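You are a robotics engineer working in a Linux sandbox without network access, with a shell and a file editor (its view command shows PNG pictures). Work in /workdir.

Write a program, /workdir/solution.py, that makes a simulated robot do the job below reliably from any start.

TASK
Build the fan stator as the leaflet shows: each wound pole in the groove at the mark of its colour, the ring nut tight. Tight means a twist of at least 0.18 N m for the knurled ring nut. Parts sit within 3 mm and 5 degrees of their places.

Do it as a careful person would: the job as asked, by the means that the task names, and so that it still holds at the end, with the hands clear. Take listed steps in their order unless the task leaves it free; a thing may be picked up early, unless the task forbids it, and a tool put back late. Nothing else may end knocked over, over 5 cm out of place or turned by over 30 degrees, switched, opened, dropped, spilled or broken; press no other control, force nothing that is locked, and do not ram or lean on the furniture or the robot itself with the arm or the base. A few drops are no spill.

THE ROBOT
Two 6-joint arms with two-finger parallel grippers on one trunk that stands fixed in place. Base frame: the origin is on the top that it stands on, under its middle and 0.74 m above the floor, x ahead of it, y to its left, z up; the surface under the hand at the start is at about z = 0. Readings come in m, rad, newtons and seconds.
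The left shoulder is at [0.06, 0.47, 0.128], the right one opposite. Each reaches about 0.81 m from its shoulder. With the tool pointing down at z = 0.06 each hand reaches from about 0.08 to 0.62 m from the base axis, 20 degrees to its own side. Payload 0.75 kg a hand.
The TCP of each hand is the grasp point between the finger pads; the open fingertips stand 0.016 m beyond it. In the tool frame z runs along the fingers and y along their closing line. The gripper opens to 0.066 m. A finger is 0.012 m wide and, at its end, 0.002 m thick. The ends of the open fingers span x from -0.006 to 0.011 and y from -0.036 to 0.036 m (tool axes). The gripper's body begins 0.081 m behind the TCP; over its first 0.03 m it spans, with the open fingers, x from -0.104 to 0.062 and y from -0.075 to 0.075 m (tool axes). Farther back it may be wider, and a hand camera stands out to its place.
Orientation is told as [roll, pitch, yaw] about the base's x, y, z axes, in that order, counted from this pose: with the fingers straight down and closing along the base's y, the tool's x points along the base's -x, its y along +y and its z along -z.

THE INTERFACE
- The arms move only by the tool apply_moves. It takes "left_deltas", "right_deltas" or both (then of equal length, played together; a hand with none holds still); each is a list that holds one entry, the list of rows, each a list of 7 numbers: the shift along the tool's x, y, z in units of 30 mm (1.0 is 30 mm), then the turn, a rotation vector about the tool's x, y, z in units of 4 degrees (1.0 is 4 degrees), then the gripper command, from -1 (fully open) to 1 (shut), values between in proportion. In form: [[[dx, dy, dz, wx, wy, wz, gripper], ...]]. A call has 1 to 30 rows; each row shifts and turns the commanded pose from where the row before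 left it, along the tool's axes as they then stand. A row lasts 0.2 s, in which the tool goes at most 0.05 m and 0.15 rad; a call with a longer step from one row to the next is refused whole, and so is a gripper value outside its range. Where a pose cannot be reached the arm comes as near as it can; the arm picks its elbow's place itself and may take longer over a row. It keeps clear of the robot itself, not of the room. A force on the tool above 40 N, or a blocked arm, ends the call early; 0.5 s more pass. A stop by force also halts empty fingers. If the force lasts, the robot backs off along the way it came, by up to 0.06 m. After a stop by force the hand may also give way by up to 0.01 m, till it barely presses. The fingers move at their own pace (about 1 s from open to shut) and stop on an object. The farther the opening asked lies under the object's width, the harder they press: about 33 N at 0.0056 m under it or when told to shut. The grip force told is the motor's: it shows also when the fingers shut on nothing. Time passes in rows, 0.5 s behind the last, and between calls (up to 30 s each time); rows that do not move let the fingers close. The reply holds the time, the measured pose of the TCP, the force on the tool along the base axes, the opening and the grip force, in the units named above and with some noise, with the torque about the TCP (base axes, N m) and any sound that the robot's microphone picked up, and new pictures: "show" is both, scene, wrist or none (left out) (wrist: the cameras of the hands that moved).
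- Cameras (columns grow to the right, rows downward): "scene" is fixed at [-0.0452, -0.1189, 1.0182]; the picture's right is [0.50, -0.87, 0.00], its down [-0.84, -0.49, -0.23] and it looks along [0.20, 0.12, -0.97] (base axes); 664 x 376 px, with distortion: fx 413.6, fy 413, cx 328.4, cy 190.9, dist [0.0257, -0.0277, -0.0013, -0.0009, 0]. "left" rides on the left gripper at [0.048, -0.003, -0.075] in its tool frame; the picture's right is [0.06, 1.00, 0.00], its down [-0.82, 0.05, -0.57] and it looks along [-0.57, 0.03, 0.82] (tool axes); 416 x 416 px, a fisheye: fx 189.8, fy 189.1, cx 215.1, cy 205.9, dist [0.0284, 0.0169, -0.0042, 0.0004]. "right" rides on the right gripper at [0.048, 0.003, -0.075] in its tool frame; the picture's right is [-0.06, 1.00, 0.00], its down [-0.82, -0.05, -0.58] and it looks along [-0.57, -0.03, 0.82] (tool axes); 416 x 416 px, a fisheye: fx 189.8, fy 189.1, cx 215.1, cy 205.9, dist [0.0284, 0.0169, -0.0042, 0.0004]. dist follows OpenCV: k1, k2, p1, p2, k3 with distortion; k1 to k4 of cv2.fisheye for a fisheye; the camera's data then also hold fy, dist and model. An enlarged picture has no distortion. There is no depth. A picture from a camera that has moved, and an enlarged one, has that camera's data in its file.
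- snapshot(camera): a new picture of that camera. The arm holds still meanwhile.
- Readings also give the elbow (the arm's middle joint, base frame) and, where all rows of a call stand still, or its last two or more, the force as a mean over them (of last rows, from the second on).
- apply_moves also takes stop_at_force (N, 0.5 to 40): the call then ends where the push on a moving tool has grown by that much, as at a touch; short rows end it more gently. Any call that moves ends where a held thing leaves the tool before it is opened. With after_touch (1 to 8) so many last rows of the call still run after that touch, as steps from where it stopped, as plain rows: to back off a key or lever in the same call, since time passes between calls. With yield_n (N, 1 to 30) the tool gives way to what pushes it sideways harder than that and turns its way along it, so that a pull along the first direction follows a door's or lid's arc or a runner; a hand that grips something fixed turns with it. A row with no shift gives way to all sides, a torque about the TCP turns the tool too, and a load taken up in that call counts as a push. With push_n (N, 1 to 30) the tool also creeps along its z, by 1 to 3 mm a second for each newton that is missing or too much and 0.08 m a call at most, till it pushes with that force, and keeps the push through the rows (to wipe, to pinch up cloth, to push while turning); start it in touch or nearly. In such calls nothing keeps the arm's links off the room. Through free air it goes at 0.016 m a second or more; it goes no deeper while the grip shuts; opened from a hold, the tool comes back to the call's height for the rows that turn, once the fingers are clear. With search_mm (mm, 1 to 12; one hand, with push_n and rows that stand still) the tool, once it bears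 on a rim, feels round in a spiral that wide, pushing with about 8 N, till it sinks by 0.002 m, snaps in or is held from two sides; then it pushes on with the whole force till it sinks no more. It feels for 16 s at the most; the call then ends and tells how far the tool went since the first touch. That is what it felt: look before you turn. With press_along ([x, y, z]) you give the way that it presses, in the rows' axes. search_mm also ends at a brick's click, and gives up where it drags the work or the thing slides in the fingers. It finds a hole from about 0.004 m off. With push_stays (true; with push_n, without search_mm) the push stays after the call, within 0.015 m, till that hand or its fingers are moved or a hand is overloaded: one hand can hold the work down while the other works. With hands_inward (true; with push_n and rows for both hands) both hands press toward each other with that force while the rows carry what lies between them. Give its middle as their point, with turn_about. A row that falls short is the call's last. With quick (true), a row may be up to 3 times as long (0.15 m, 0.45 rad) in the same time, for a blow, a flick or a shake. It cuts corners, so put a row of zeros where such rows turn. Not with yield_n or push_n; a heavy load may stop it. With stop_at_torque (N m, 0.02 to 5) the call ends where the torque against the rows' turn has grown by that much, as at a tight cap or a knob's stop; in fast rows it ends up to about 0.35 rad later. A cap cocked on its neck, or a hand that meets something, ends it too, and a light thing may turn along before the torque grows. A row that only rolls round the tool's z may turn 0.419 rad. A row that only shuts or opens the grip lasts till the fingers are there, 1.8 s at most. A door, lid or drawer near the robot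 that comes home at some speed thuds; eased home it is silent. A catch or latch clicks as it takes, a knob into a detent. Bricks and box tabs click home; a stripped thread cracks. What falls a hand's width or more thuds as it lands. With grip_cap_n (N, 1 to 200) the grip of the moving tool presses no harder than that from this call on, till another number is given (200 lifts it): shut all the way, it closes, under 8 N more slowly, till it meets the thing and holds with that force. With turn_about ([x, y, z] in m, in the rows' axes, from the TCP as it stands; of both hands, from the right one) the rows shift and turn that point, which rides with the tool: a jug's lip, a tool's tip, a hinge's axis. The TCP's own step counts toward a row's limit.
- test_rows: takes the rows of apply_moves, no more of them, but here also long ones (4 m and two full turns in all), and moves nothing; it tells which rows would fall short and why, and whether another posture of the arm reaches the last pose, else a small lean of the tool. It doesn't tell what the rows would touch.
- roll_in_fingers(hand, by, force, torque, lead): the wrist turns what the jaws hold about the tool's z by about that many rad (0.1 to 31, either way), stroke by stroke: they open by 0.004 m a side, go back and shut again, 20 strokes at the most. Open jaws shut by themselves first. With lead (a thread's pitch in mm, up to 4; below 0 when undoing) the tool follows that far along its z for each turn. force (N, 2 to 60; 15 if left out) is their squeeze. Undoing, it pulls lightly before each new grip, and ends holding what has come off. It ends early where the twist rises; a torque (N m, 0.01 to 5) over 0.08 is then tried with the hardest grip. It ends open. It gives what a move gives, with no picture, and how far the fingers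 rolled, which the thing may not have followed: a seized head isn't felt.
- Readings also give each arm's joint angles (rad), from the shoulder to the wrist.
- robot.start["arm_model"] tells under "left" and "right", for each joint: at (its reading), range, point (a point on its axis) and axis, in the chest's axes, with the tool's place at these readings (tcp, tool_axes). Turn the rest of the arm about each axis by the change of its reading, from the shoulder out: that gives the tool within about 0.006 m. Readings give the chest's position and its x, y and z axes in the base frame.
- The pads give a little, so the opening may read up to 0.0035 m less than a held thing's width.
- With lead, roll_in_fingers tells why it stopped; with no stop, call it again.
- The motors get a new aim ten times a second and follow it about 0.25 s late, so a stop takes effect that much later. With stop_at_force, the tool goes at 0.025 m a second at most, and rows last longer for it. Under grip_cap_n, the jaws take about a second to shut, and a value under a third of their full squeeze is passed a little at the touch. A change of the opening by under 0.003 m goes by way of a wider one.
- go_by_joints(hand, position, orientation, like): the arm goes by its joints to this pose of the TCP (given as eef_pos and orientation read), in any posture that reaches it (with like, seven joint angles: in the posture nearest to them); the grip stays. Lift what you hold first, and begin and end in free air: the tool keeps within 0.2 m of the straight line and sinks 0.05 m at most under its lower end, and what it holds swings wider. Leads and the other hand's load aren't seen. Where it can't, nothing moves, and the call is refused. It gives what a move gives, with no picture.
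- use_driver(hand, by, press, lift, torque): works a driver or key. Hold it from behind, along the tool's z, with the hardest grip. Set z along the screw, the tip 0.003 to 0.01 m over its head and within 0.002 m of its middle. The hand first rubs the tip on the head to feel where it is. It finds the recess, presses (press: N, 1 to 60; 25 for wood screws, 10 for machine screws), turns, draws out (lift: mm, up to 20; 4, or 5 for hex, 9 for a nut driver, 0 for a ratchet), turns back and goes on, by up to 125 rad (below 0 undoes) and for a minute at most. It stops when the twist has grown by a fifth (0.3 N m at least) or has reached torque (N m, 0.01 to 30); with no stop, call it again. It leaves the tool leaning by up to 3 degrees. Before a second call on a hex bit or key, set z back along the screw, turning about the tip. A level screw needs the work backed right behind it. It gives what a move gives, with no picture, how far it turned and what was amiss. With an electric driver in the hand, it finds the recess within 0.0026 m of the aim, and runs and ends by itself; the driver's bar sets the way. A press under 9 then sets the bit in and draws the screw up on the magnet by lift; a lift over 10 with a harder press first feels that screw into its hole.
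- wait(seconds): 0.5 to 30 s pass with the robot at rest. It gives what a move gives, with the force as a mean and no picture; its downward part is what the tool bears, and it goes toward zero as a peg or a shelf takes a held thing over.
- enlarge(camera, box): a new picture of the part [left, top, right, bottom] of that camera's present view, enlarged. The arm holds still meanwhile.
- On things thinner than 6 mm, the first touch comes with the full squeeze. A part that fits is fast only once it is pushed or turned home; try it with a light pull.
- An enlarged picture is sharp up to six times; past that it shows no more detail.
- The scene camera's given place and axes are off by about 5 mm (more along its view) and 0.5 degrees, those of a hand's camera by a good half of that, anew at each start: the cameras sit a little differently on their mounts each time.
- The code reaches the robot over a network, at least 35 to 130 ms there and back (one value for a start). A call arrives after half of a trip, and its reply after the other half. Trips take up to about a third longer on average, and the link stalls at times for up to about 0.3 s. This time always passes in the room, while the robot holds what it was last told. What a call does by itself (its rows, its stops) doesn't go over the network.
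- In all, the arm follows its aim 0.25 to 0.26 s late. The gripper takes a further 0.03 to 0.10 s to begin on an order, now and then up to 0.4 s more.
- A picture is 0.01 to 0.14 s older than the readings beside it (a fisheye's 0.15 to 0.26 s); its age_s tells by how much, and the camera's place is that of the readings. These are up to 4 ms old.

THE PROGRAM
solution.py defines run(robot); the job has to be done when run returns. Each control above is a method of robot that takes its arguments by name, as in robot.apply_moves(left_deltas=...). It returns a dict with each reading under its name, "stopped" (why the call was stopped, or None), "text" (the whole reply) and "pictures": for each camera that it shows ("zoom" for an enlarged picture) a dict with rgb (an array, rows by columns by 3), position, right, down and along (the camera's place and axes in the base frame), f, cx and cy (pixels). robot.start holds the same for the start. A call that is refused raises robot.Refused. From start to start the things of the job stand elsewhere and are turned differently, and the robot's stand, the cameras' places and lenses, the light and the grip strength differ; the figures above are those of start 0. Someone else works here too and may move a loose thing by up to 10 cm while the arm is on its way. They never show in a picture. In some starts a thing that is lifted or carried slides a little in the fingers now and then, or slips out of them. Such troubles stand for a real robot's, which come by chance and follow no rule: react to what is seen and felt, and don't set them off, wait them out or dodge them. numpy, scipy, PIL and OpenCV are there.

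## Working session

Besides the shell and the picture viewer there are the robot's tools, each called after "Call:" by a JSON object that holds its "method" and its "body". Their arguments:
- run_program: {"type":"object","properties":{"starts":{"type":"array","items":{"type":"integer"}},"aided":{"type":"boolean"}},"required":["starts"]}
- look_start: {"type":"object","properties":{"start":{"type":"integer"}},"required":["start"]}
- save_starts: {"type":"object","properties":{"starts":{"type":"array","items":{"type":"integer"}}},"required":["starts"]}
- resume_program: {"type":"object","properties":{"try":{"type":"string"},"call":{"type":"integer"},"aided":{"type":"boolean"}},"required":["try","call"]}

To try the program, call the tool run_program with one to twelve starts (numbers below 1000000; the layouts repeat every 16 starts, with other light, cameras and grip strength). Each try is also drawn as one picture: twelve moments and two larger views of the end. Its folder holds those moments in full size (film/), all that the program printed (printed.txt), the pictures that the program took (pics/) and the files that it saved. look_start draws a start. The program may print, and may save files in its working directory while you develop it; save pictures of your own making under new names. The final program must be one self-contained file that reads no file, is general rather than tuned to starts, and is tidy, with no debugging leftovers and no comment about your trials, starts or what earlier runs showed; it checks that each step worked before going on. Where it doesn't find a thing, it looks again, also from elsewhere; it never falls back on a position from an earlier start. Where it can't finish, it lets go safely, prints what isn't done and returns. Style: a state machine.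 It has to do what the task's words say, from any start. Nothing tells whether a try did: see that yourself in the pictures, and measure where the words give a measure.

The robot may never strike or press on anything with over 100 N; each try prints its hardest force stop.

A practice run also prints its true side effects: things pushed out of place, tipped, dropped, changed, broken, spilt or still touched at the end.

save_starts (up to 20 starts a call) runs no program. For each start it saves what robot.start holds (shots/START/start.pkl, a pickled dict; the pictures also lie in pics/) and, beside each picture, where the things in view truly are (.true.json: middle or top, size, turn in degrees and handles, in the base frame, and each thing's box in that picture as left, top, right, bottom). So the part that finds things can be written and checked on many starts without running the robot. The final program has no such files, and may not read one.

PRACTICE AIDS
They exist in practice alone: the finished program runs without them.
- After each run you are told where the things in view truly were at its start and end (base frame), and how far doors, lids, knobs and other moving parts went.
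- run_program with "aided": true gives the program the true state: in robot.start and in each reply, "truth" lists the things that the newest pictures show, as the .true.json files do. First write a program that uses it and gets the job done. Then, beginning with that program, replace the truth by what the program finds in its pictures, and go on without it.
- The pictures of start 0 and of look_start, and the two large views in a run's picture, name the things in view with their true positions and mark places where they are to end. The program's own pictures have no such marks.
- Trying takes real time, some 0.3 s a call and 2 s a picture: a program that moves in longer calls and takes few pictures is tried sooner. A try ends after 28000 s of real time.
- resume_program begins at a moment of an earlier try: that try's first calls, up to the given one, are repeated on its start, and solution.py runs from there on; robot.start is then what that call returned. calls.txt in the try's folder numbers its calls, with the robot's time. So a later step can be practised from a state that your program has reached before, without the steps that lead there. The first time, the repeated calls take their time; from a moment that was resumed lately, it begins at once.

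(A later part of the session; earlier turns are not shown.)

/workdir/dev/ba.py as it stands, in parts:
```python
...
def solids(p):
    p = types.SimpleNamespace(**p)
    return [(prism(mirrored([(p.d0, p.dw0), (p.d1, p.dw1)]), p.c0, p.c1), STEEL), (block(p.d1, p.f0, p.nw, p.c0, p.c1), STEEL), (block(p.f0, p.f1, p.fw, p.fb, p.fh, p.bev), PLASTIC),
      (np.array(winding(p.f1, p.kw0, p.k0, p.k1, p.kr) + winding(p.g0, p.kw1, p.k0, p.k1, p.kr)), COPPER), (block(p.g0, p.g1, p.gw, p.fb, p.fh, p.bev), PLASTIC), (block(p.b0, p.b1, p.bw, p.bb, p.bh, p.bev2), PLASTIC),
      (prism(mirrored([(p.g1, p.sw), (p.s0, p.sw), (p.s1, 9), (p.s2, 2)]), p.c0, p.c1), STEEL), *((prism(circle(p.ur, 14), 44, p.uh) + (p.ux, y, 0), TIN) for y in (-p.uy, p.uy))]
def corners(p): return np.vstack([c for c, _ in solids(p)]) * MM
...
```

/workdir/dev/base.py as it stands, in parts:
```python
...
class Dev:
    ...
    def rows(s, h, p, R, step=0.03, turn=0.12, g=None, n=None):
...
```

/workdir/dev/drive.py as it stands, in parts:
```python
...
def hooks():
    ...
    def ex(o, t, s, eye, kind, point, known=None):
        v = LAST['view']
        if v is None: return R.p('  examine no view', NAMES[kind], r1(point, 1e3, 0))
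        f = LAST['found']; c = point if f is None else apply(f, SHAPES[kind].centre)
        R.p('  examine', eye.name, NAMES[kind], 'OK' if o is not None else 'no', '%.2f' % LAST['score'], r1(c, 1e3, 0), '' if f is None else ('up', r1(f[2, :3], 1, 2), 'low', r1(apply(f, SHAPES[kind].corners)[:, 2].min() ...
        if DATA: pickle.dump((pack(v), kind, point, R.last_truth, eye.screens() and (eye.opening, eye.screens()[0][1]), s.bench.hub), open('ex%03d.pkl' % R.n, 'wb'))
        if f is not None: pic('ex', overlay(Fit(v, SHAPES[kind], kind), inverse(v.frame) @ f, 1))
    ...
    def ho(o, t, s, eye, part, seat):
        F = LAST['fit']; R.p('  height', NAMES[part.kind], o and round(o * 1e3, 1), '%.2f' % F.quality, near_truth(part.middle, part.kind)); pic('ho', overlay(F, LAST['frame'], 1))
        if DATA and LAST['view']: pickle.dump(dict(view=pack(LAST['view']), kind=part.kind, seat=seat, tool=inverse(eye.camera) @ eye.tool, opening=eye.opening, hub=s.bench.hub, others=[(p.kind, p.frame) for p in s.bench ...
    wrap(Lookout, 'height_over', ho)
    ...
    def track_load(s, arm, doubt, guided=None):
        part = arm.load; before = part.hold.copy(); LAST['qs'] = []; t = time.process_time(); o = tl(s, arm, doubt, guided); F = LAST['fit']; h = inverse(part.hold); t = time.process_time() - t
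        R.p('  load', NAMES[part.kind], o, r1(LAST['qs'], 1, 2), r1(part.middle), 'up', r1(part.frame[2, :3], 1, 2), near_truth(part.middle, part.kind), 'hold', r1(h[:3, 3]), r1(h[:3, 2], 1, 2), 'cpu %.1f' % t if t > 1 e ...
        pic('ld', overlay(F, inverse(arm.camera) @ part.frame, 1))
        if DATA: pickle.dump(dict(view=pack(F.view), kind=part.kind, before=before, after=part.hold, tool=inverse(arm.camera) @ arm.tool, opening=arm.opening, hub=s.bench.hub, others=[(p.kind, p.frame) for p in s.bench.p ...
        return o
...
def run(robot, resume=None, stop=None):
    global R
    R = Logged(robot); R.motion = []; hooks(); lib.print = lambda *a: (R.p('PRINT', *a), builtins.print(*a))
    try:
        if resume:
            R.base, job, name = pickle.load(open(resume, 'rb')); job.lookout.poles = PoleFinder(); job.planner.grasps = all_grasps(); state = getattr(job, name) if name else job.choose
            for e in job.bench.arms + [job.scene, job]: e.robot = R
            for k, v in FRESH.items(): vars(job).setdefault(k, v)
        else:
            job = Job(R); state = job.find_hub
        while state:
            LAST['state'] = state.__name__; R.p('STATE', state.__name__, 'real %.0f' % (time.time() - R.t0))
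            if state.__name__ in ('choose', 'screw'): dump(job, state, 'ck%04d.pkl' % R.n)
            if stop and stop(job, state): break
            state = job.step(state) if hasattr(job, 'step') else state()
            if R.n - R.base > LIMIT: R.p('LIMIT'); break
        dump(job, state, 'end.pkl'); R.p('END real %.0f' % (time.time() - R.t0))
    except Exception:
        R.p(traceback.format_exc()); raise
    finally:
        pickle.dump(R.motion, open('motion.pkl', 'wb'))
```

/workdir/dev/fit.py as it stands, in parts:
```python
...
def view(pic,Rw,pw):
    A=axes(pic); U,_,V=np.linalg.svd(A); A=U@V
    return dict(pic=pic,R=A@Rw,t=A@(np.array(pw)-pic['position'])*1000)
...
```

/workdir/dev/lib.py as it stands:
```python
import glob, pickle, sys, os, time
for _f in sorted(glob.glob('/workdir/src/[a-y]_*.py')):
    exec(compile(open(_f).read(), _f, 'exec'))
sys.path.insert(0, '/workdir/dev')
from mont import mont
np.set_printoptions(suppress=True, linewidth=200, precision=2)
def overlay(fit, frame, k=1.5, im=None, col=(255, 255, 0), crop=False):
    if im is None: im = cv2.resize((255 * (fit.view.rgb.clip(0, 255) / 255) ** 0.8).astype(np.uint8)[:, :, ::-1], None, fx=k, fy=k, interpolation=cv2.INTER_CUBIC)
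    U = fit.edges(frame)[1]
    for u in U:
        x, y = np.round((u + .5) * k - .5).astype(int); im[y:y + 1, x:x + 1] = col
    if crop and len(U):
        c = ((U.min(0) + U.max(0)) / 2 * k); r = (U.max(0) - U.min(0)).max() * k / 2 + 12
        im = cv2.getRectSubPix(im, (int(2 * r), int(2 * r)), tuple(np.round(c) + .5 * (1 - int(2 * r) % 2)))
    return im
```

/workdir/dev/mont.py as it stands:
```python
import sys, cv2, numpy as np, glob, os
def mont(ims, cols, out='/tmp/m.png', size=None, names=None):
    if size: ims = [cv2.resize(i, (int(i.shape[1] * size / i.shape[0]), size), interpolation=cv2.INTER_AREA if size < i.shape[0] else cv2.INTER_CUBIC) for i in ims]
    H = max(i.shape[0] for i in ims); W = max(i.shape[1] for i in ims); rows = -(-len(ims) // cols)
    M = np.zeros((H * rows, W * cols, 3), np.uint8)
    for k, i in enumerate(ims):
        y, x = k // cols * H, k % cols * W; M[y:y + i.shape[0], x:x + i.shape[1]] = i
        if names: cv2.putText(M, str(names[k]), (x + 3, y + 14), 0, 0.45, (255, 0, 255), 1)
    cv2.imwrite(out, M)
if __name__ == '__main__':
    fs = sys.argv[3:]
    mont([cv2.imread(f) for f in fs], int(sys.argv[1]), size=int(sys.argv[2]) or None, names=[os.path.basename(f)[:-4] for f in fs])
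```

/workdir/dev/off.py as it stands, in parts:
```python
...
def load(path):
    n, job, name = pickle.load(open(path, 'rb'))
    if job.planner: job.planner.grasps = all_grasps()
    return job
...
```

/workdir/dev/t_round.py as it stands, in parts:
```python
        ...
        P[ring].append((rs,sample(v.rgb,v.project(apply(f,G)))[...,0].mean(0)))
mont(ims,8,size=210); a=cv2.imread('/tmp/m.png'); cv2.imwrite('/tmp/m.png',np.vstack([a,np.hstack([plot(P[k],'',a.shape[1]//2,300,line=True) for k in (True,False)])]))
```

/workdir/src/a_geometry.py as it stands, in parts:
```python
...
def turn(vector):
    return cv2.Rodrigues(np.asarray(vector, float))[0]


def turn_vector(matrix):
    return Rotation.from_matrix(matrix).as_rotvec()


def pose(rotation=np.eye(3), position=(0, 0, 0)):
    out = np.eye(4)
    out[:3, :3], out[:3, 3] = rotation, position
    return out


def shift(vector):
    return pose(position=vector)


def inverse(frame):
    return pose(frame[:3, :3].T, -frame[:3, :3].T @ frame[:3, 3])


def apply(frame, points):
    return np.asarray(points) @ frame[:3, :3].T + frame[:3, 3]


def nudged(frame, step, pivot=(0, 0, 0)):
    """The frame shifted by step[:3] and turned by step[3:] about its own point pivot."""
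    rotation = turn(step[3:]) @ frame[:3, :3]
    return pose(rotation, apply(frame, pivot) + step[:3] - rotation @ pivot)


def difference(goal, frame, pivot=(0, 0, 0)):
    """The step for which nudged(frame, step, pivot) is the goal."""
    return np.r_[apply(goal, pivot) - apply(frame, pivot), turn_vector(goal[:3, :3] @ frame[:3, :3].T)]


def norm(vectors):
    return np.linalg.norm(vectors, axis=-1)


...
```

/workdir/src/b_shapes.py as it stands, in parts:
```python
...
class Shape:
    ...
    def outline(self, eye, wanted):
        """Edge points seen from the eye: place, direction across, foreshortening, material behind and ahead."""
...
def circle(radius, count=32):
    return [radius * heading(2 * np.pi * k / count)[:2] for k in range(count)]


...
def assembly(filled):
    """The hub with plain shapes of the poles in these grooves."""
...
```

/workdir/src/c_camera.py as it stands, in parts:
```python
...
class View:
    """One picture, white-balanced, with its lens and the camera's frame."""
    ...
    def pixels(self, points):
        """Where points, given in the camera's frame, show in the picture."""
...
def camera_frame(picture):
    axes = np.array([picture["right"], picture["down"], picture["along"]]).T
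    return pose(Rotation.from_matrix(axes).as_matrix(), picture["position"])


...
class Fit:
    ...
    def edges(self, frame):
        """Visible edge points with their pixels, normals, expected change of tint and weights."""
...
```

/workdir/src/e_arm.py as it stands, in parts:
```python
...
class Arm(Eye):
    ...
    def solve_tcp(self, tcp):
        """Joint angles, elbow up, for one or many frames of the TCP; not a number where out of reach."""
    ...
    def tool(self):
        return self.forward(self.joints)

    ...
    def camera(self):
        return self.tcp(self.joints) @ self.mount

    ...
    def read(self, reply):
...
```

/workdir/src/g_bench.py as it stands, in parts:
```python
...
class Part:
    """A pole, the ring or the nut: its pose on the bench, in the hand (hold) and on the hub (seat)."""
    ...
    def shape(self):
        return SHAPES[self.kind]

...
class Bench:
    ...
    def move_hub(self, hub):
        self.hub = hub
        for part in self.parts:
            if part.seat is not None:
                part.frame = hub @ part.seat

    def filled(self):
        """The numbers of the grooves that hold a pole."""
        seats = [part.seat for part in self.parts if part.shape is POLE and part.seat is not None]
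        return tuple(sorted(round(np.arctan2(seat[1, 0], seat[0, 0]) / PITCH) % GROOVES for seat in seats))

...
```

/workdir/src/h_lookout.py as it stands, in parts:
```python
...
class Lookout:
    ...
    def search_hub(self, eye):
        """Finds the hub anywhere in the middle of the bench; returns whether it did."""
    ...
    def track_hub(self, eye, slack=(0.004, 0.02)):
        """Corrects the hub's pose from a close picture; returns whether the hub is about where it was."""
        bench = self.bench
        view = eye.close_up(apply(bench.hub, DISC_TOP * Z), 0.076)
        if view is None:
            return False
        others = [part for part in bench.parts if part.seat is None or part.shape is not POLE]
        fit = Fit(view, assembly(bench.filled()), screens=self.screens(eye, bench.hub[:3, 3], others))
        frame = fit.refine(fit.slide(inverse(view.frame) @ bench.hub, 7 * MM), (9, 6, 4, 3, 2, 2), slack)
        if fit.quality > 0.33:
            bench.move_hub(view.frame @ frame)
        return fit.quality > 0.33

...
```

```bash
cd /workdir/dev && sed -n 268,301p ../runs/035_start18/log.txt | cut -c1-150; ls ../runs/035_start18/pics | grep png | tail -32 | tr '\n' ' '; cat ../runs/035_start18/pics/360_zoom.json; echo; grep -c "enlarge\|snapshot" ../runs/035_start18/calls.txt
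```

```text
[284 t446] STATE align real 521
[286 t448]   track hub True 0.43 [222.2 43.8 -0.1]
[286 t448]   MISFIT 1.0 36.4 0.2 [-0.6 0.1] [0.0 0.1 -0.2]
[287 t448]   load yellow pole True [0.33 0.53 0.47] [259.1 29.4 76.7] up [0.03 -0.01 1.00] true-err [1 3 1] tilt 2 hold [49.2 0.2 35.9] [0.64 -0.00 -0
[287 t448]   MISFIT 1.0 35.6 1.9 [0.5 -1.0] [-1.0 -1.5 0.6]
[287 t448] STATE lower real 525
[289 t454]   play left {'push_n': 3.5} [] tool [269.2 26.3 67.1] op 0.0112 T 0.06
[291 t455]   track hub False 0.34 [222.2 43.8 -0.1]
[292 t455]   sight hub left False 0.34
[292 t455]   MISFIT 0.7 12.8 0.4 [0.9 -0.4] [-0.2 0.2 0.3]
[292 t455] STATE put_aside real 531
[294 t458]   load yellow pole True [0.33 0.48 0.53] [259.1 29.4 95.3] up [-0.03 0.01 1.00] true-err [2 4 0] tilt 1 hold [49.3 0.2 36.0] [0.66 -0.00 -0
[294 t458] STATE set_down real 534
[294 t458]   route left 3 cpu 0.3
[295 t463]   play left {} ['stopped in row 18 (left hand): the held thing left the tool; the commanded pose is now the measured one'] tool [61.0 164.2
[296 t464] PRINT An arm was held up: stopped in row 18 (left hand): the held thing left the tool; the commanded pose is now the measured one
[296 t464] STATE recover real 537
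[296 t464] STATE put_aside real 537
[296 t464] STATE lose real 537
[296 t464] PRINT The yellow pole has slipped out of the fingers.
[301 t468]   examine left yellow pole OK 0.88 [112 244 31] ('up', [0.38 -0.92 0.10], 'low', [16.6]) true-err [2 -6 19] tilt 90 cpu 0.7
[302 t468]   examine left yellow pole no 0.00 [-131 98 27]  true-err [-241 -152 15] tilt 90 cpu 0.1
[302 t468] STATE choose real 544
[302 t468] STATE refind_hub real 544
[304 t473]   sight hub left False 0.20
[306 t473]   sight hub left False 0.17
[309 t477]   sight hub scene [216.2 49.0 3.8] 0.58
[311 t482]   sight hub left False 0.14
[313 t482]   sight hub left False 0.16
[315 t485]   sight hub left False 0.14
[317 t485]   sight hub left False 0.16
[319 t487]   sight hub left False 0.14
[321 t487]   sight hub left False 0.15
[323 t493] PRINT Not done, because the hub stand is no longer to be found. Still to fit: yellow pole, blue pole, blue pole, blue pole, connection ring
301_zoom.png 302_zoom.png 307_zoom.png 308_zoom.png 311_zoom.png 312_zoom.png 315_zoom.png 316_zoom.png 319_zoom.png 320_zoom.png 323_zoom.png 324_zoom.png 329_zoom.png 330_zoom.png 332_zoom.png 338_left.png 339_zoom.png 340_zoom.png 342_zoom.png 343_zoom.png 344_zoom.png 347_zoom.png 348_zoom.png 350_zoom.png 351_zoom.png 352_zoom.png 354_zoom.png 355_zoom.png 356_zoom.png 358_zoom.png 359_zoom.png 360_zoom.png {"position": [0.2134, 0.0376, 0.2913], "right": [-0.6837, -0.7292, -0.0277], "down": [-0.7159, 0.6629, 0.219], "along": [-0.1414, 0.1696, -0.9753], "f": 575.3, "cx": 208.2, "cy": 402.8, "age_s": 0.196}
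166
```

```bash
cd /workdir/dev && cat >> off.py <<'E'
import json
def pictures(run):
    """call number -> picture dict"""
    d='/workdir/runs/%s/'%run
    calls=[int(l.split()[0]) for l in open(d+'calls.txt') if l.split()[-1] in('enlarge','snapshot')]
    files=sorted(glob.glob(d+'pics/*.png'),key=lambda f:int(os.path.basename(f).split('_')[0]))
    files=[f for f in files if not os.path.basename(f).startswith('000_')]
    assert len(files)==len(calls),(len(files),len(calls))
    return dict(zip(calls,files))
def view_of(job, eye, f, opening=None):
    p=json.load(open(f[:-4]+'.json')); p['rgb']=cv2.imread(f)[:,:,::-1]
    if isinstance(eye,Arm):
        eye.reading=eye.solve_tcp(camera_frame(p)@inverse(eye.mount_given))
        if opening is not None: eye.opening=opening
    return View(p,eye.gains,eye.camera)
E
cat > /tmp/a.py <<'E'
import sys; sys.path.insert(0,'/workdir/dev')
from off import *
job=load('/workdir/runs/035_start18/ck0302.pkl'); P=pictures('035_start18'); L=job.lookout; b=job.bench; left=b.arms[0]
print(b.filled(), b.hub[:3,3]*1e3)
hub0=b.hub.copy(); ims=[]
fits=[]; rf=Fit.refine
def refine(s,*a,**k):
    o=rf(s,*a,**k); fits.append((s,o)); return o
Fit.refine=refine
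def show(tag,ok,t):
    F,o=fits[-1]; print(tag,ok,'q %.2f'%F.quality,difference(b.hub,hub0)*np.repeat([1e3,57.3],3),'cpu %.1f'%(time.time()-t),len(F.edges(o)[0])); ims.append(overlay(F,o,1))
for n,op in((286,.0112),(291,.0112),(304,.066),(311,.066)):
    b.move_hub(hub0); v=view_of(job,left,P[n],op); left.close_up=lambda *a:v
    t=time.time(); show(n,L.track_hub(left),t)
for eye,a,c in((left,305,306),(job.scene,308,309),(left,312,313),(left,316,317)):
    b.move_hub(shift([.04,-.05,0])@hub0@pose(turn(Z*.3))); vs=[view_of(job,eye,P[c],.066),view_of(job,eye,P[a],.066)]; eye.close_up=lambda *a:vs.pop()
    t=time.time(); show(a,L.search_hub(eye),t)
cv2.imwrite('/tmp/m.png',np.vstack([np.hstack([cv2.resize(i,(400,400)) for i in ims[k:k+4]]) for k in(0,4)]))
E
python /tmp/a.py
```

```text
(0, 3, 4, 6, 7) [222.25  43.75  -0.09]
286 True q 0.40 [ 0.44 -0.87 -1.22  0.34 -0.06  0.21] cpu 0.4 329
291 True q 0.39 [ 0.23 -1.21 -0.51  0.13 -0.01  0.76] cpu 0.2 259
304 True q 0.48 [ 0.97 -2.2  -0.14 -0.29  0.12  0.22] cpu 0.3 1219
311 True q 0.47 [ 0.65 -2.62 -0.79 -0.35  0.09  0.15] cpu 0.2 1228
305 True q 0.47 [ 0.89 -1.99  0.09 -0.52  0.28  0.22] cpu 0.4 1216
308 True q 0.54 [-4.9   5.74  0.09 -0.52  0.28 -0.37] cpu 0.4 1513
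312 True q 0.48 [ 0.64 -2.12  0.09 -0.52  0.28  0.2 ] cpu 0.4 1226
316 True q 0.49 [ 0.68 -1.88  0.09 -0.52  0.28  0.2 ] cpu 0.4 1217
```

View /tmp/m.png

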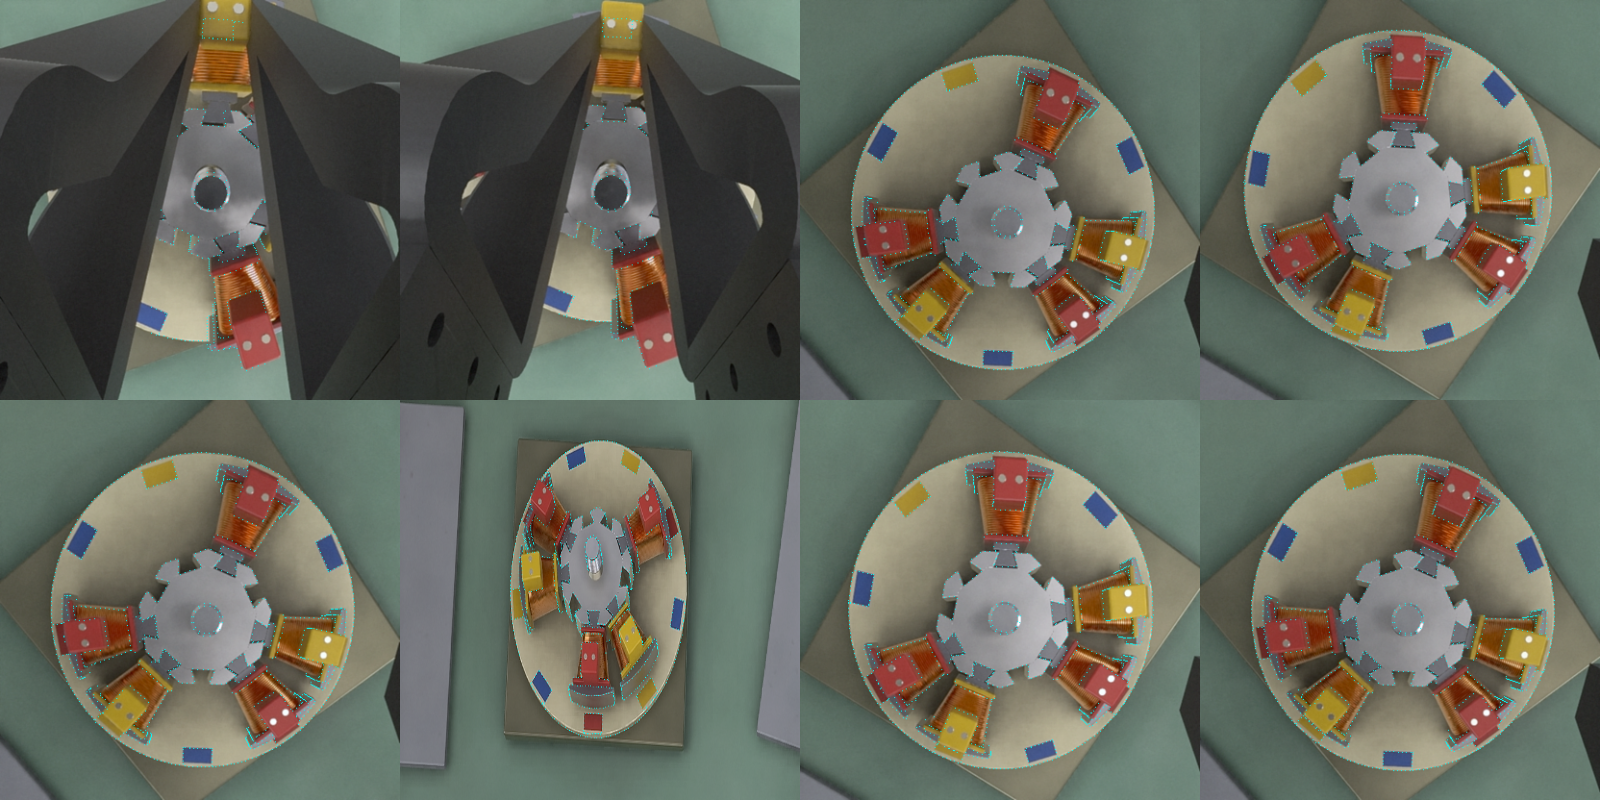

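```bash
cd /workdir/dev && cat >> /tmp/a.py <<'E'
F,o=fits[3]
print(F.shape.corners.max(0), len(F.screens))
im=overlay(F,o,2.5)
for p in b.parts:
    if p.seat is not None:
        for u in F.view.pixels(apply(o@p.seat,[TERMINAL])): cv2.circle(im,tuple((u*2.5).astype(int).tolist()),3,(0,255,0),-1)
cv2.imwrite('/tmp/m.png',im[50:750,100:1000])
E
python /tmp/a.py | tail -1
```

```text
[0.07 0.07 0.07] 1
```

View /tmp/m.png

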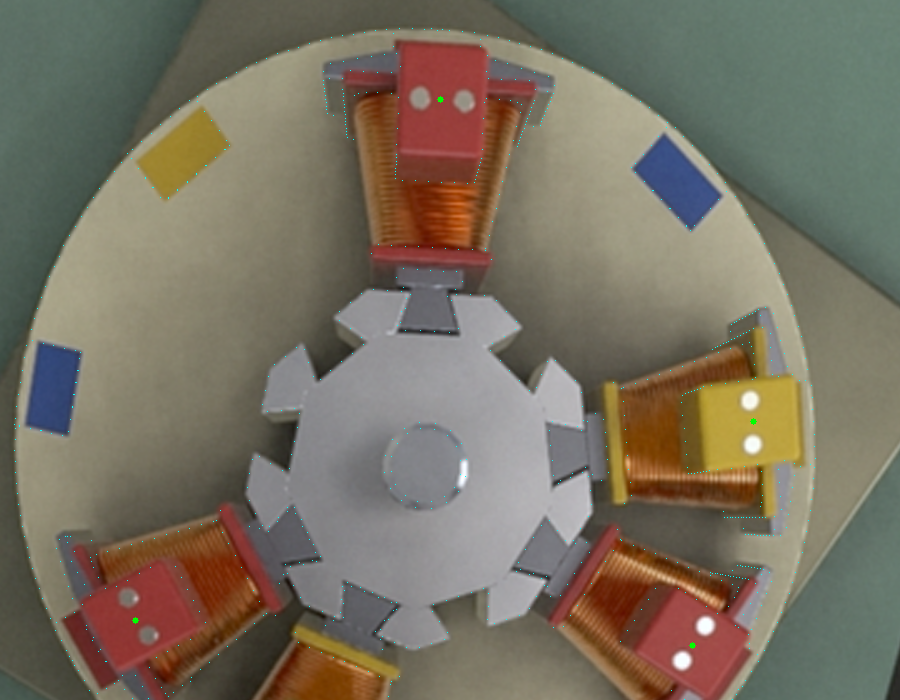

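```bash
cd /workdir/dev && sed -i 's/fit.quality > 0.33/fit.quality > 0.3/' ../src/h_lookout.py && cat > t_hub.py <<'E'
import sys; sys.path.insert(0,'/workdir/dev')
from off import *
fits=[]; rf=Fit.refine
def refine(s,*a,**k):
    o=rf(s,*a,**k); fits[:]=[(s,o)]; return o
Fit.refine=refine
rng=np.random.default_rng(0); rows=[]
for run in sys.argv[1:]:
    P=pictures(run); d='/workdir/runs/%s/'%run; log=open(d+'log.txt').read()
    cks=sorted(int(f[-8:-4]) for f in glob.glob(d+'ck*.pkl')); cur=None
    import re
    for m in re.finditer(r'\[(\d+) t\d+\]   track hub True (\S+) ',log):
        n=int(m[1]); f=[x for x in (d+'ld%04d.pkl'%(n+1),d+'ho%04d.pkl'%(n+1)) if os.path.exists(x)]
        if not f or n%2: continue
        D=pickle.load(open(f[0],'rb')); ck=max(c for c in cks if c<=n)
        if ck!=cur: cur=ck; job=pickle.load(open(d+'ck%04d.pkl'%ck,'rb'))[1]
        b=job.bench; L=job.lookout; hub0=D['hub']; b.move_hub(hub0)
        cam=D['view']['frame']; p=json.load(open(P[n][:-4]+'.json'))
        def off(a): view_of(job,a,P[n]); return np.nan_to_num(norm(a.camera[:3,3]-cam[:3,3]),nan=9)+np.nan_to_num(norm(turn_vector(np.nan_to_num(a.camera[:3,:3].T@cam[:3,:3])+1e-9*np.eye(3))) if np.isfinite(a.camera).all() else 9)
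        arm=min(b.arms,key=off); v=view_of(job,arm,P[n],D['opening']); arm.close_up=lambda *a:v
        b.parts=[q for q in b.parts if q.seat is not None and q.kind!=BRASS]
        fr=arm.tool@D['after'] if 'after' in D else hub0@D['seat']@shift(Z*(.006 if D['kind']==BRASS else 0))
        b.parts.append(Part(D['kind'],fr,0)); 
        if D['kind']==BRASS and not any(q.kind==COPPER for q in b.parts): continue
        b.move_hub(nudged(hub0,np.r_[rng.normal(0,.0015,3),rng.normal(0,.005,3)]))
        ok=L.track_hub(arm); pv=apply(inverse(hub0),apply(fr,DOVETAIL*(D['kind'] in MARKS))); pv[2]=.043
        e=difference(b.hub,hub0,pv)*np.repeat([1e3,57.3],3)
        rows.append((len(b.filled())+(D['kind']==BRASS),float(m[2]),fits[0][0].quality,*e))
        if not ok or norm(e[:2])>1.5: print(run,n,rows[-1][0],ok,m[2],'%.2f'%rows[-1][2],e)
A=np.array(rows)
for k in range(11):
    a=A[A[:,0]==k]
    if len(a): print(k,len(a),'old q %.2f min %.2f new %.2f min %.2f'%(a[:,1].mean(),a[:,1].min(),a[:,2].mean(),a[:,2].min()),'rms',np.sqrt((a[:,3:]**2).mean(0)))
E
time python t_hub.py 035_start17 035_start24 035_start26 035_start28 2>&1 | tail -40
```

```text
035_start17 580 10 True 0.49 0.32 [-2.11 -0.19  0.45  0.55 -0.04  1.02]
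035_start17 608 10 True 0.44 0.32 [-1.77 -0.4   0.11  0.6   0.25  1.88]
035_start24 226 4 True 0.65 0.54 [ 0.61  1.4  -0.01  0.03 -0.06 -0.03]
035_start24 238 4 True 0.64 0.53 [ 0.17  1.63 -0.3   0.11 -0.17  0.09]
035_start24 282 6 True 0.75 0.49 [-0.3   1.47 -0.28  0.14 -0.06 -0.21]
035_start24 290 6 True 0.70 0.45 [-0.36  1.47 -0.31  0.09 -0.04 -0.07]
035_start24 342 8 True 0.65 0.36 [ 1.11 -1.49 -0.63  0.08 -0.01  0.1 ]
035_start24 352 8 True 0.75 0.39 [ 0.94 -1.34 -0.52 -0.32 -0.3   0.03]
035_start24 376 9 False 0.43 0.24 [ 1.45 -0.09  0.63 -0.11  0.02 -0.08]
035_start24 414 10 True 0.59 0.42 [ 1.78  0.07 -0.38 -0.22 -0.53 -0.05]
035_start24 426 10 False 0.40 0.16 [ 2.45  0.5  -2.3   0.58 -0.11 -0.25]
035_start26 286 4 True 0.64 0.53 [ 2.06 -0.6  -0.08 -0.08  0.09  0.16]
035_start26 304 4 True 0.65 0.54 [ 1.93 -0.68  0.65 -0.06  0.2   0.17]
035_start28 346 7 True 0.60 0.35 [ 2.56 -0.88 -0.92 -0.1   0.05  0.47]
035_start28 354 7 True 0.64 0.32 [ 2.36 -0.86 -1.16 -0.22  0.06  0.53]
035_start28 358 7 True 0.59 0.33 [ 2.7  -0.73 -0.87 -0.17 -0.01  0.54]
035_start28 548 8 True 0.39 0.36 [ 1.86 -0.61 -0.23 -1.27  0.5   0.27]
035_start28 556 8 True 0.44 0.38 [ 1.05 -1.24 -0.09 -0.51 -0.07  0.02]
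035_start28 604 9 False 0.39 0.21 [-0.26 -1.02  0.27  0.25 -0.26  0.  ]
035_start28 612 9 False 0.57 0.28 [-0.32  0.71 -0.09 -0.   -0.28  0.01]
035_start28 620 9 True 0.53 0.34 [ 1.69 -1.21 -0.83 -0.42  0.04  0.32]
035_start28 632 10 True 0.46 0.31 [ 2.    0.76 -0.18  0.66 -0.22  0.19]
035_start28 644 10 True 0.51 0.35 [ 2.52  0.55 -0.45  0.56 -0.13  0.1 ]
035_start28 660 10 False 0.40 0.21 [ 0.7   3.01 -1.27 -0.52 -0.14  0.03]
035_start28 668 10 True 0.51 0.36 [ 2.55  0.63 -0.59  0.59  0.16  0.53]
035_start28 674 10 False 0.43 0.20 [-0.62 -0.2  -0.34 -0.45 -0.13 -0.12]
035_start28 680 10 False 0.40 0.18 [-0.38 -0.27  1.01 -0.15 -0.13  0.16]
035_start28 688 10 False 0.44 0.24 [-0.3   0.23  1.    0.12  0.07 -0.06]
035_start28 696 10 True 0.51 0.36 [ 2.42  1.1  -0.18  0.7  -0.13  0.78]
0 11 old q 0.72 min 0.68 new 0.72 min 0.70 rms [0.28 0.63 0.37 0.06 0.07 0.05]
1 16 old q 0.71 min 0.65 new 0.63 min 0.55 rms [0.88 0.71 0.32 0.06 0.11 0.07]
2 16 old q 0.72 min 0.66 new 0.58 min 0.52 rms [0.48 0.76 0.3  0.07 0.05 0.14]
3 9 old q 0.70 min 0.66 new 0.54 min 0.51 rms [0.32 0.86 0.17 0.11 0.09 0.15]
4 8 old q 0.67 min 0.64 new 0.50 min 0.46 rms [1.03 0.85 0.35 0.07 0.1  0.19]
5 9 old q 0.55 min 0.40 new 0.42 min 0.33 rms [0.36 1.   0.92 0.18 0.25 0.17]
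6 19 old q 0.72 min 0.69 new 0.44 min 0.41 rms [0.3  0.81 0.63 0.22 0.22 0.16]
7 9 old q 0.67 min 0.59 new 0.39 min 0.32 rms [1.56 0.96 0.75 0.16 0.12 0.32]
8 17 old q 0.64 min 0.39 new 0.39 min 0.31 rms [0.69 1.   0.77 0.4  0.25 0.34]
9 12 old q 0.51 min 0.37 new 0.31 min 0.21 rms [0.73 0.64 0.92 0.35 0.27 0.19]
10 23 old q 0.52 min 0.40 new 0.34 min 0.16 rms [1.4  0.87 0.74 0.43 0.28 0.54]
real	1m6.475s
user	1m55.987s
sys	0m6.302s
```

```bash
cd /workdir/dev && python - <<'E'
s=open('t_hub.py').read()
s=s.replace("if not f or n%2: continue","if not f or (n not in ONLY if ONLY else n%2): continue").replace("rng=np","ONLY=eval(os.environ.get('ONLY','()')); ims=[]\nrng=np")
s=s.replace("        rows.append(","        if ONLY: F,o=fits[0]; ims.append(cv2.resize(overlay(F,o,1.6,overlay(F,inverse(v.frame)@hub0,1.6,col=(255,0,255))),(666,666)))\n        rows.append(")
s+="if ims: cv2.imwrite('/tmp/m.png',np.hstack(ims))\n"
open('t_hub.py','w').write(s)
E
ONLY="(354,660,696)" python t_hub.py 035_start28
```

```text
035_start28 354 7 True 0.64 0.34 [ 2.3  -0.9  -1.08 -0.14 -0.11  0.55]
035_start28 660 10 False 0.40 0.18 [ 1.82  1.69 -1.06 -0.36 -0.18  0.01]
035_start28 696 10 False 0.51 0.15 [-3.6  -0.17 -1.87 -0.21 -0.16 -0.09]
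7 1 old q 0.64 min 0.64 new 0.34 min 0.34 rms [2.3  0.9  1.08 0.14 0.11 0.55]
10 2 old q 0.46 min 0.40 new 0.17 min 0.15 rms [2.86 1.2  1.52 0.3  0.17 0.06]
```

View /tmp/m.png

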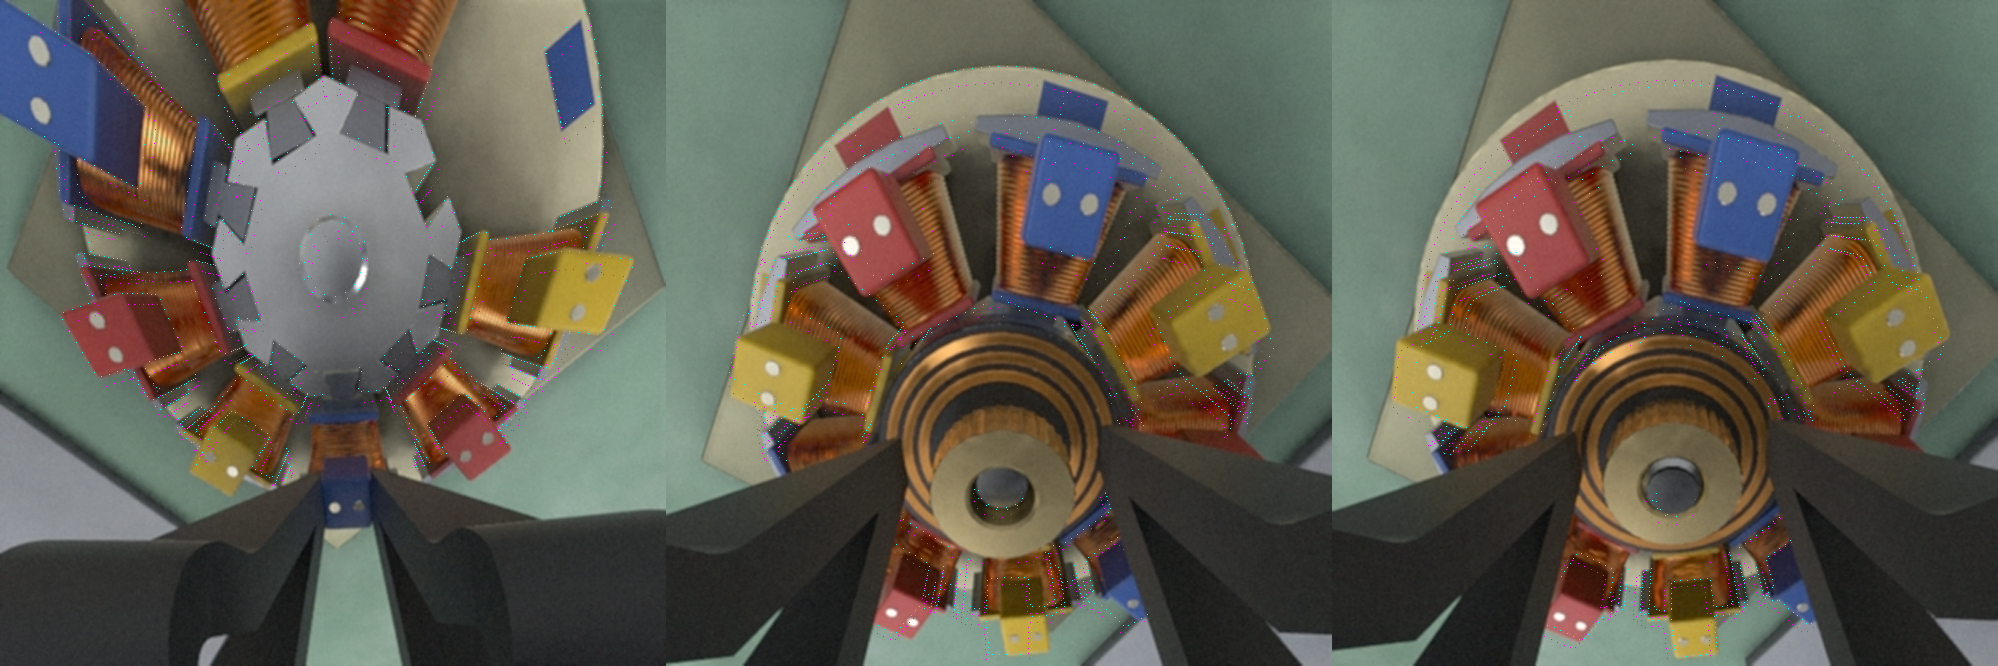

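```bash
cd /workdir/dev && cat > /tmp/b.py <<'E'
import sys; sys.path.insert(0,'/workdir/dev')
from off import *
S=assembly((0,)); eye=np.array([0,0.02,.2])
pts,ac,ln,m0,m1=S.outline(eye,np.ones(len(S.points),bool))
top=pts[:,2]>.0625
print((pts[top]*1e3).round(1)[:40].tolist(), m0[top], m1[top])
print([ (s.min(0)*1e3).round().tolist()+(s.max(0)*1e3).round().tolist() for s in S.solids[21:]], S.materials[21:])
E
python /tmp/b.py
```

```text
[[4.8, -1.0, 68.0], [5.7, -1.1, 67.0], [4.8, 1.0, 68.0], [5.7, 1.1, 67.0], [4.9, 3.2, 67.0], [-4.9, -3.2, 67.0], [4.9, -3.2, 67.0], [3.2, -4.9, 67.0], [1.1, -5.7, 67.0], [4.1, -2.7, 68.0], [-3.2, -4.9, 67.0], [-1.1, -5.7, 67.0], [-5.7, -1.1, 67.0], [-5.7, 1.1, 67.0], [-4.8, 1.0, 68.0], [3.2, 4.9, 67.0], [2.7, -4.1, 68.0], [-3.2, 4.9, 67.0], [-4.9, 3.2, 67.0], [-1.1, 5.7, 67.0], [1.1, 5.7, 67.0], [-1.0, 4.8, 68.0], [1.0, 4.8, 68.0], [-2.7, 4.1, 68.0], [-4.1, 2.7, 68.0], [4.1, 2.7, 68.0], [2.7, 4.1, 68.0], [1.0, -4.8, 68.0], [-1.0, -4.8, 68.0], [-4.8, -1.0, 68.0], [-2.7, -4.1, 68.0], [-4.1, -2.7, 68.0], [54.2, 4.8, 62.8], [54.2, 2.9, 62.8], [54.2, 1.0, 62.8], [54.2, -1.0, 62.8], [54.2, -2.9, 62.8], [54.2, -4.8, 62.8], [41.8, -5.8, 62.8], [43.7, -5.8, 62.8]] [1 1 1 1 1 1 1 1 1 1 1 1 1 1 1 1 1 1 1 1 1 1 1 1 1 1 1 1 1 1 1 1 0 0 0 0 0 0 5 5 5 5 5 5] [1 1 1 1 1 1 1 1 1 1 1 1 1 1 1 1 1 1 1 1 1 1 1 1 1 1 1 1 1 1 1 1 5 5 5 5 5 5 3 3 3 1 0 0]
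[[29.0, -9.0, 18.0, 32.0, 9.0, 48.0], [52.0, -14.0, 18.0, 54.0, 14.0, 48.0], [41.0, -6.0, 46.0, 54.0, 6.0, 63.0], [20.0, -5.0, 23.0, 27.0, 5.0, 43.0], [27.0, -5.0, 23.0, 29.0, 5.0, 43.0], [32.0, -12.0, 20.0, 52.0, 12.0, 46.0], [54.0, -17.0, 23.0, 59.0, 17.0, 43.0]] [5 5 5 1 1 3 1]
```

```bash
cd /workdir/dev && sed -i 's/im\[y:y + 1, x:x + 1\] = col/im[y:y + 1 + (k > 1.4), x:x + 1 + (k > 1.4)] = col/' lib.py && sed -i "s/arm.close_up=lambda \*a:v/arm.close_up=lambda *a:v; print(n,difference(v.frame,cam)*1e3) if ONLY else 0/" t_hub.py && ONLY="(354,660,696)" python t_hub.py 035_start28; grep -n "track hub\|height" ../runs/035_start28/log.txt | sed -n '/\[6[4-9]/p' | cut -c1-100
```

```text
354 [ 2.13 -0.87 -0.17  2.86 -1.8   0.01]
035_start28 354 7 True 0.64 0.34 [ 2.3  -0.9  -1.08 -0.14 -0.11  0.55]
660 [ 2.23  0.88  0.43  1.01 -0.12  4.6 ]
035_start28 660 10 False 0.40 0.18 [ 1.82  1.69 -1.06 -0.36 -0.18  0.01]
696 [2.32 1.57 0.24 1.89 0.73 5.8 ]
035_start28 696 10 False 0.51 0.15 [-3.6  -0.17 -1.87 -0.21 -0.16 -0.09]
7 1 old q 0.64 min 0.64 new 0.34 min 0.34 rms [2.3  0.9  1.08 0.14 0.11 0.55]
10 2 old q 0.46 min 0.40 new 0.17 min 0.15 rms [2.86 1.2  1.52 0.3  0.17 0.06]
645:[644 t927]   track hub True 0.51 [270.4 -8.7 0.2]
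653:[651 t938]   track hub True 0.39 [270.8 -8.0 0.4]
654:[652 t938]   height ring nut 10.0 0.66 true-err [0 2 1] tilt 0
659:[660 t952]   track hub True 0.40 [270.2 -8.5 0.0]
660:[661 t952]   height ring nut 8.1 0.69 true-err [0 2 1] tilt 0
665:[668 t968]   track hub True 0.51 [270.1 -8.4 -0.0]
666:[669 t968]   height ring nut 7.2 0.62 true-err [0 2 1] tilt 0
671:[674 t981]   track hub True 0.43 [270.2 -8.5 -0.1]
672:[675 t981]   height ring nut 5.9 0.65 true-err [0 2 1] tilt 0
677:[680 t994]   track hub True 0.40 [270.0 -8.5 -0.5]
678:[681 t994]   height ring nut 4.3 0.64 true-err [0 2 0] tilt 0
683:[688 t1009]   track hub True 0.44 [270.0 -8.5 -0.1]
684:[689 t1009]   height ring nut 2.3 0.75 true-err [0 1 1] tilt 0
690:[696 t1026]   track hub True 0.51 [270.1 -8.7 -0.0]
691:[697 t1026]   height ring nut 1.3 0.67 true-err [0 1 1] tilt 0
```

View /tmp/m.png

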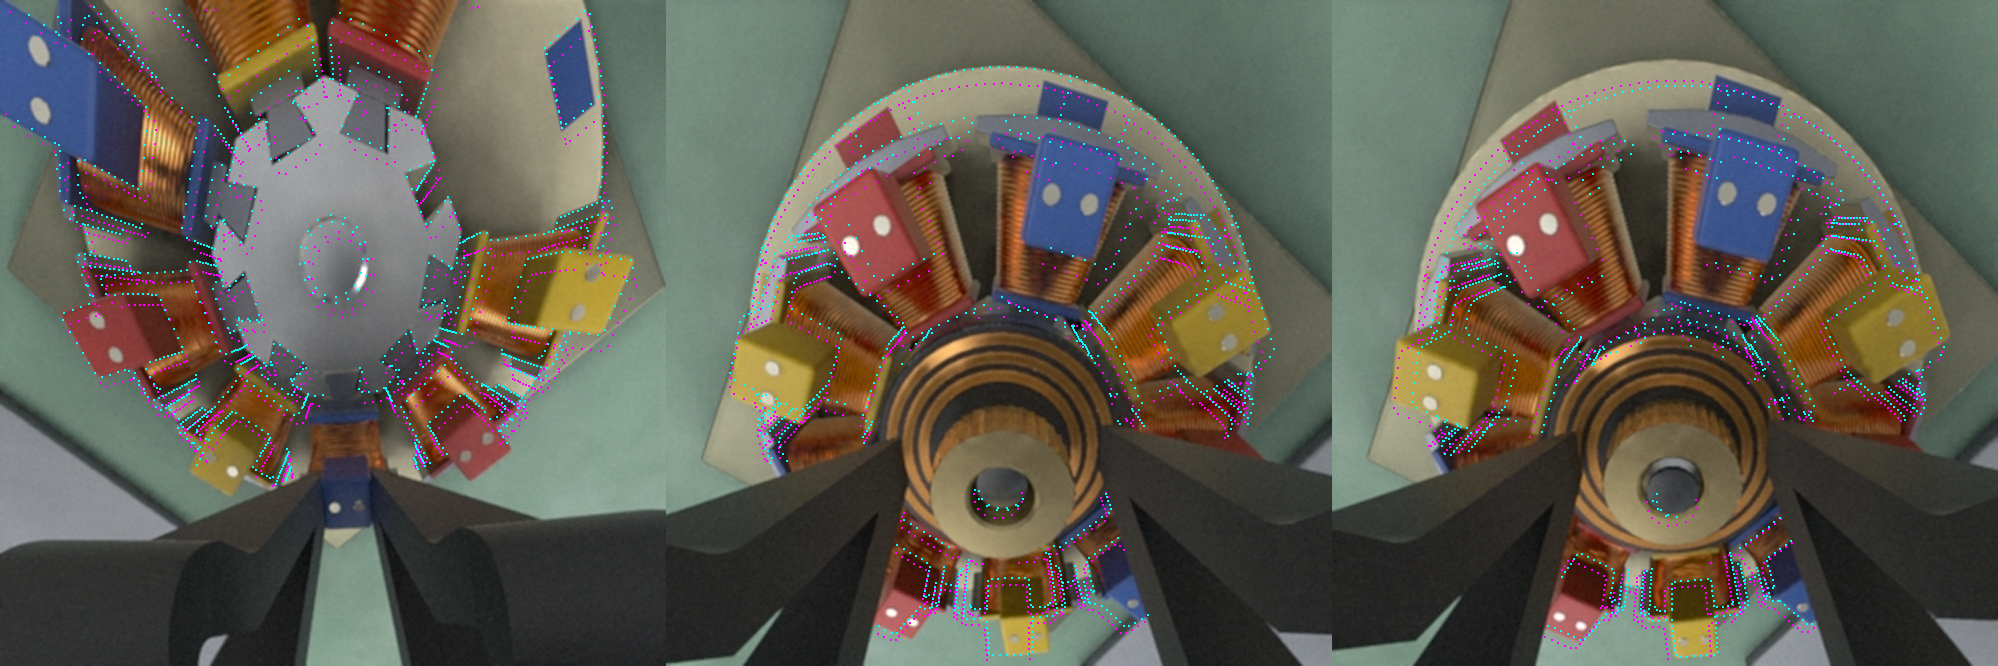

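```bash
cd /workdir/dev && sed -i "s/arm.close_up=lambda \*a:v; print.*/v.frame=cam; arm.mount=inverse(arm.tcp(arm.joints))@cam; arm.close_up=lambda *a:v/; s/def off(a): view_of/def off(a): a.mount=MOUNT.setdefault((run,a.name),a.mount); view_of/; s/^rng=np/MOUNT={}; rng=np/" t_hub.py && time python t_hub.py 035_start17 035_start24 035_start26 035_start28 2>&1 | tail -32
```

```text
035_start17 526 9 False 0.37 0.25 [-0.78 -0.33  2.73 -0.01  0.02 -0.43]
035_start24 376 9 False 0.43 0.26 [ 1.45 -0.09  0.63 -0.11  0.02 -0.08]
035_start24 426 10 False 0.40 0.19 [ 2.45  0.5  -2.3   0.58 -0.11 -0.25]
035_start26 454 9 False 0.57 0.30 [ 0.99  0.14  1.62 -0.29 -0.22  0.36]
035_start28 260 5 True 0.53 0.42 [ 0.68 -2.18 -2.89 -0.66  0.3   0.06]
035_start28 604 9 False 0.39 0.21 [-0.26 -1.02  0.27  0.25 -0.26  0.  ]
035_start28 632 10 False 0.46 0.29 [ 1.3   1.3   3.33 -0.02  0.34 -0.04]
035_start28 660 10 False 0.40 0.17 [ 0.7   3.01 -1.27 -0.52 -0.14  0.03]
035_start28 674 10 False 0.43 0.21 [-0.62 -0.2  -0.34 -0.45 -0.13 -0.12]
035_start28 680 10 False 0.40 0.19 [-0.38 -0.27  1.01 -0.15 -0.13  0.16]
0 11 old q 0.72 min 0.68 new 0.72 min 0.69 rms [0.01 0.01 0.02 0.01 0.01 0.03]
1 16 old q 0.71 min 0.65 new 0.63 min 0.55 rms [0.03 0.02 0.03 0.02 0.02 0.08]
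2 16 old q 0.72 min 0.66 new 0.58 min 0.54 rms [0.03 0.05 0.04 0.04 0.03 0.15]
3 9 old q 0.70 min 0.66 new 0.54 min 0.51 rms [0.05 0.06 0.12 0.05 0.06 0.18]
4 8 old q 0.67 min 0.64 new 0.50 min 0.47 rms [0.07 0.1  0.18 0.04 0.05 0.19]
5 9 old q 0.55 min 0.40 new 0.42 min 0.33 rms [0.27 0.75 1.   0.24 0.19 0.17]
6 19 old q 0.72 min 0.69 new 0.44 min 0.40 rms [0.06 0.09 0.54 0.15 0.21 0.17]
7 9 old q 0.67 min 0.59 new 0.38 min 0.31 rms [0.06 0.18 0.47 0.2  0.1  0.3 ]
8 17 old q 0.64 min 0.39 new 0.39 min 0.32 rms [0.22 0.38 0.59 0.38 0.16 0.42]
9 12 old q 0.51 min 0.37 new 0.31 min 0.21 rms [0.58 0.41 0.97 0.37 0.26 0.22]
10 23 old q 0.52 min 0.40 new 0.34 min 0.17 rms [0.64 0.76 0.94 0.44 0.26 0.64]
real	1m2.197s
user	1m48.087s
sys	0m5.752s
```

```bash
cd /workdir/dev && ONLY="(604,660,680)" python t_hub.py 035_start28
```

```text
035_start28 604 9 False 0.39 0.21 [ 0.08 -0.22  0.96  0.03 -0.15  0.1 ]
035_start28 660 10 False 0.40 0.18 [ 1.82  1.69 -1.06 -0.36 -0.18  0.01]
035_start28 680 10 False 0.40 0.13 [-3.6  -0.17 -1.87 -0.21 -0.16 -0.09]
9 1 old q 0.39 min 0.39 new 0.21 min 0.21 rms [0.08 0.22 0.96 0.03 0.15 0.1 ]
10 2 old q 0.40 min 0.40 new 0.16 min 0.13 rms [2.86 1.2  1.52 0.3  0.17 0.06]
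```

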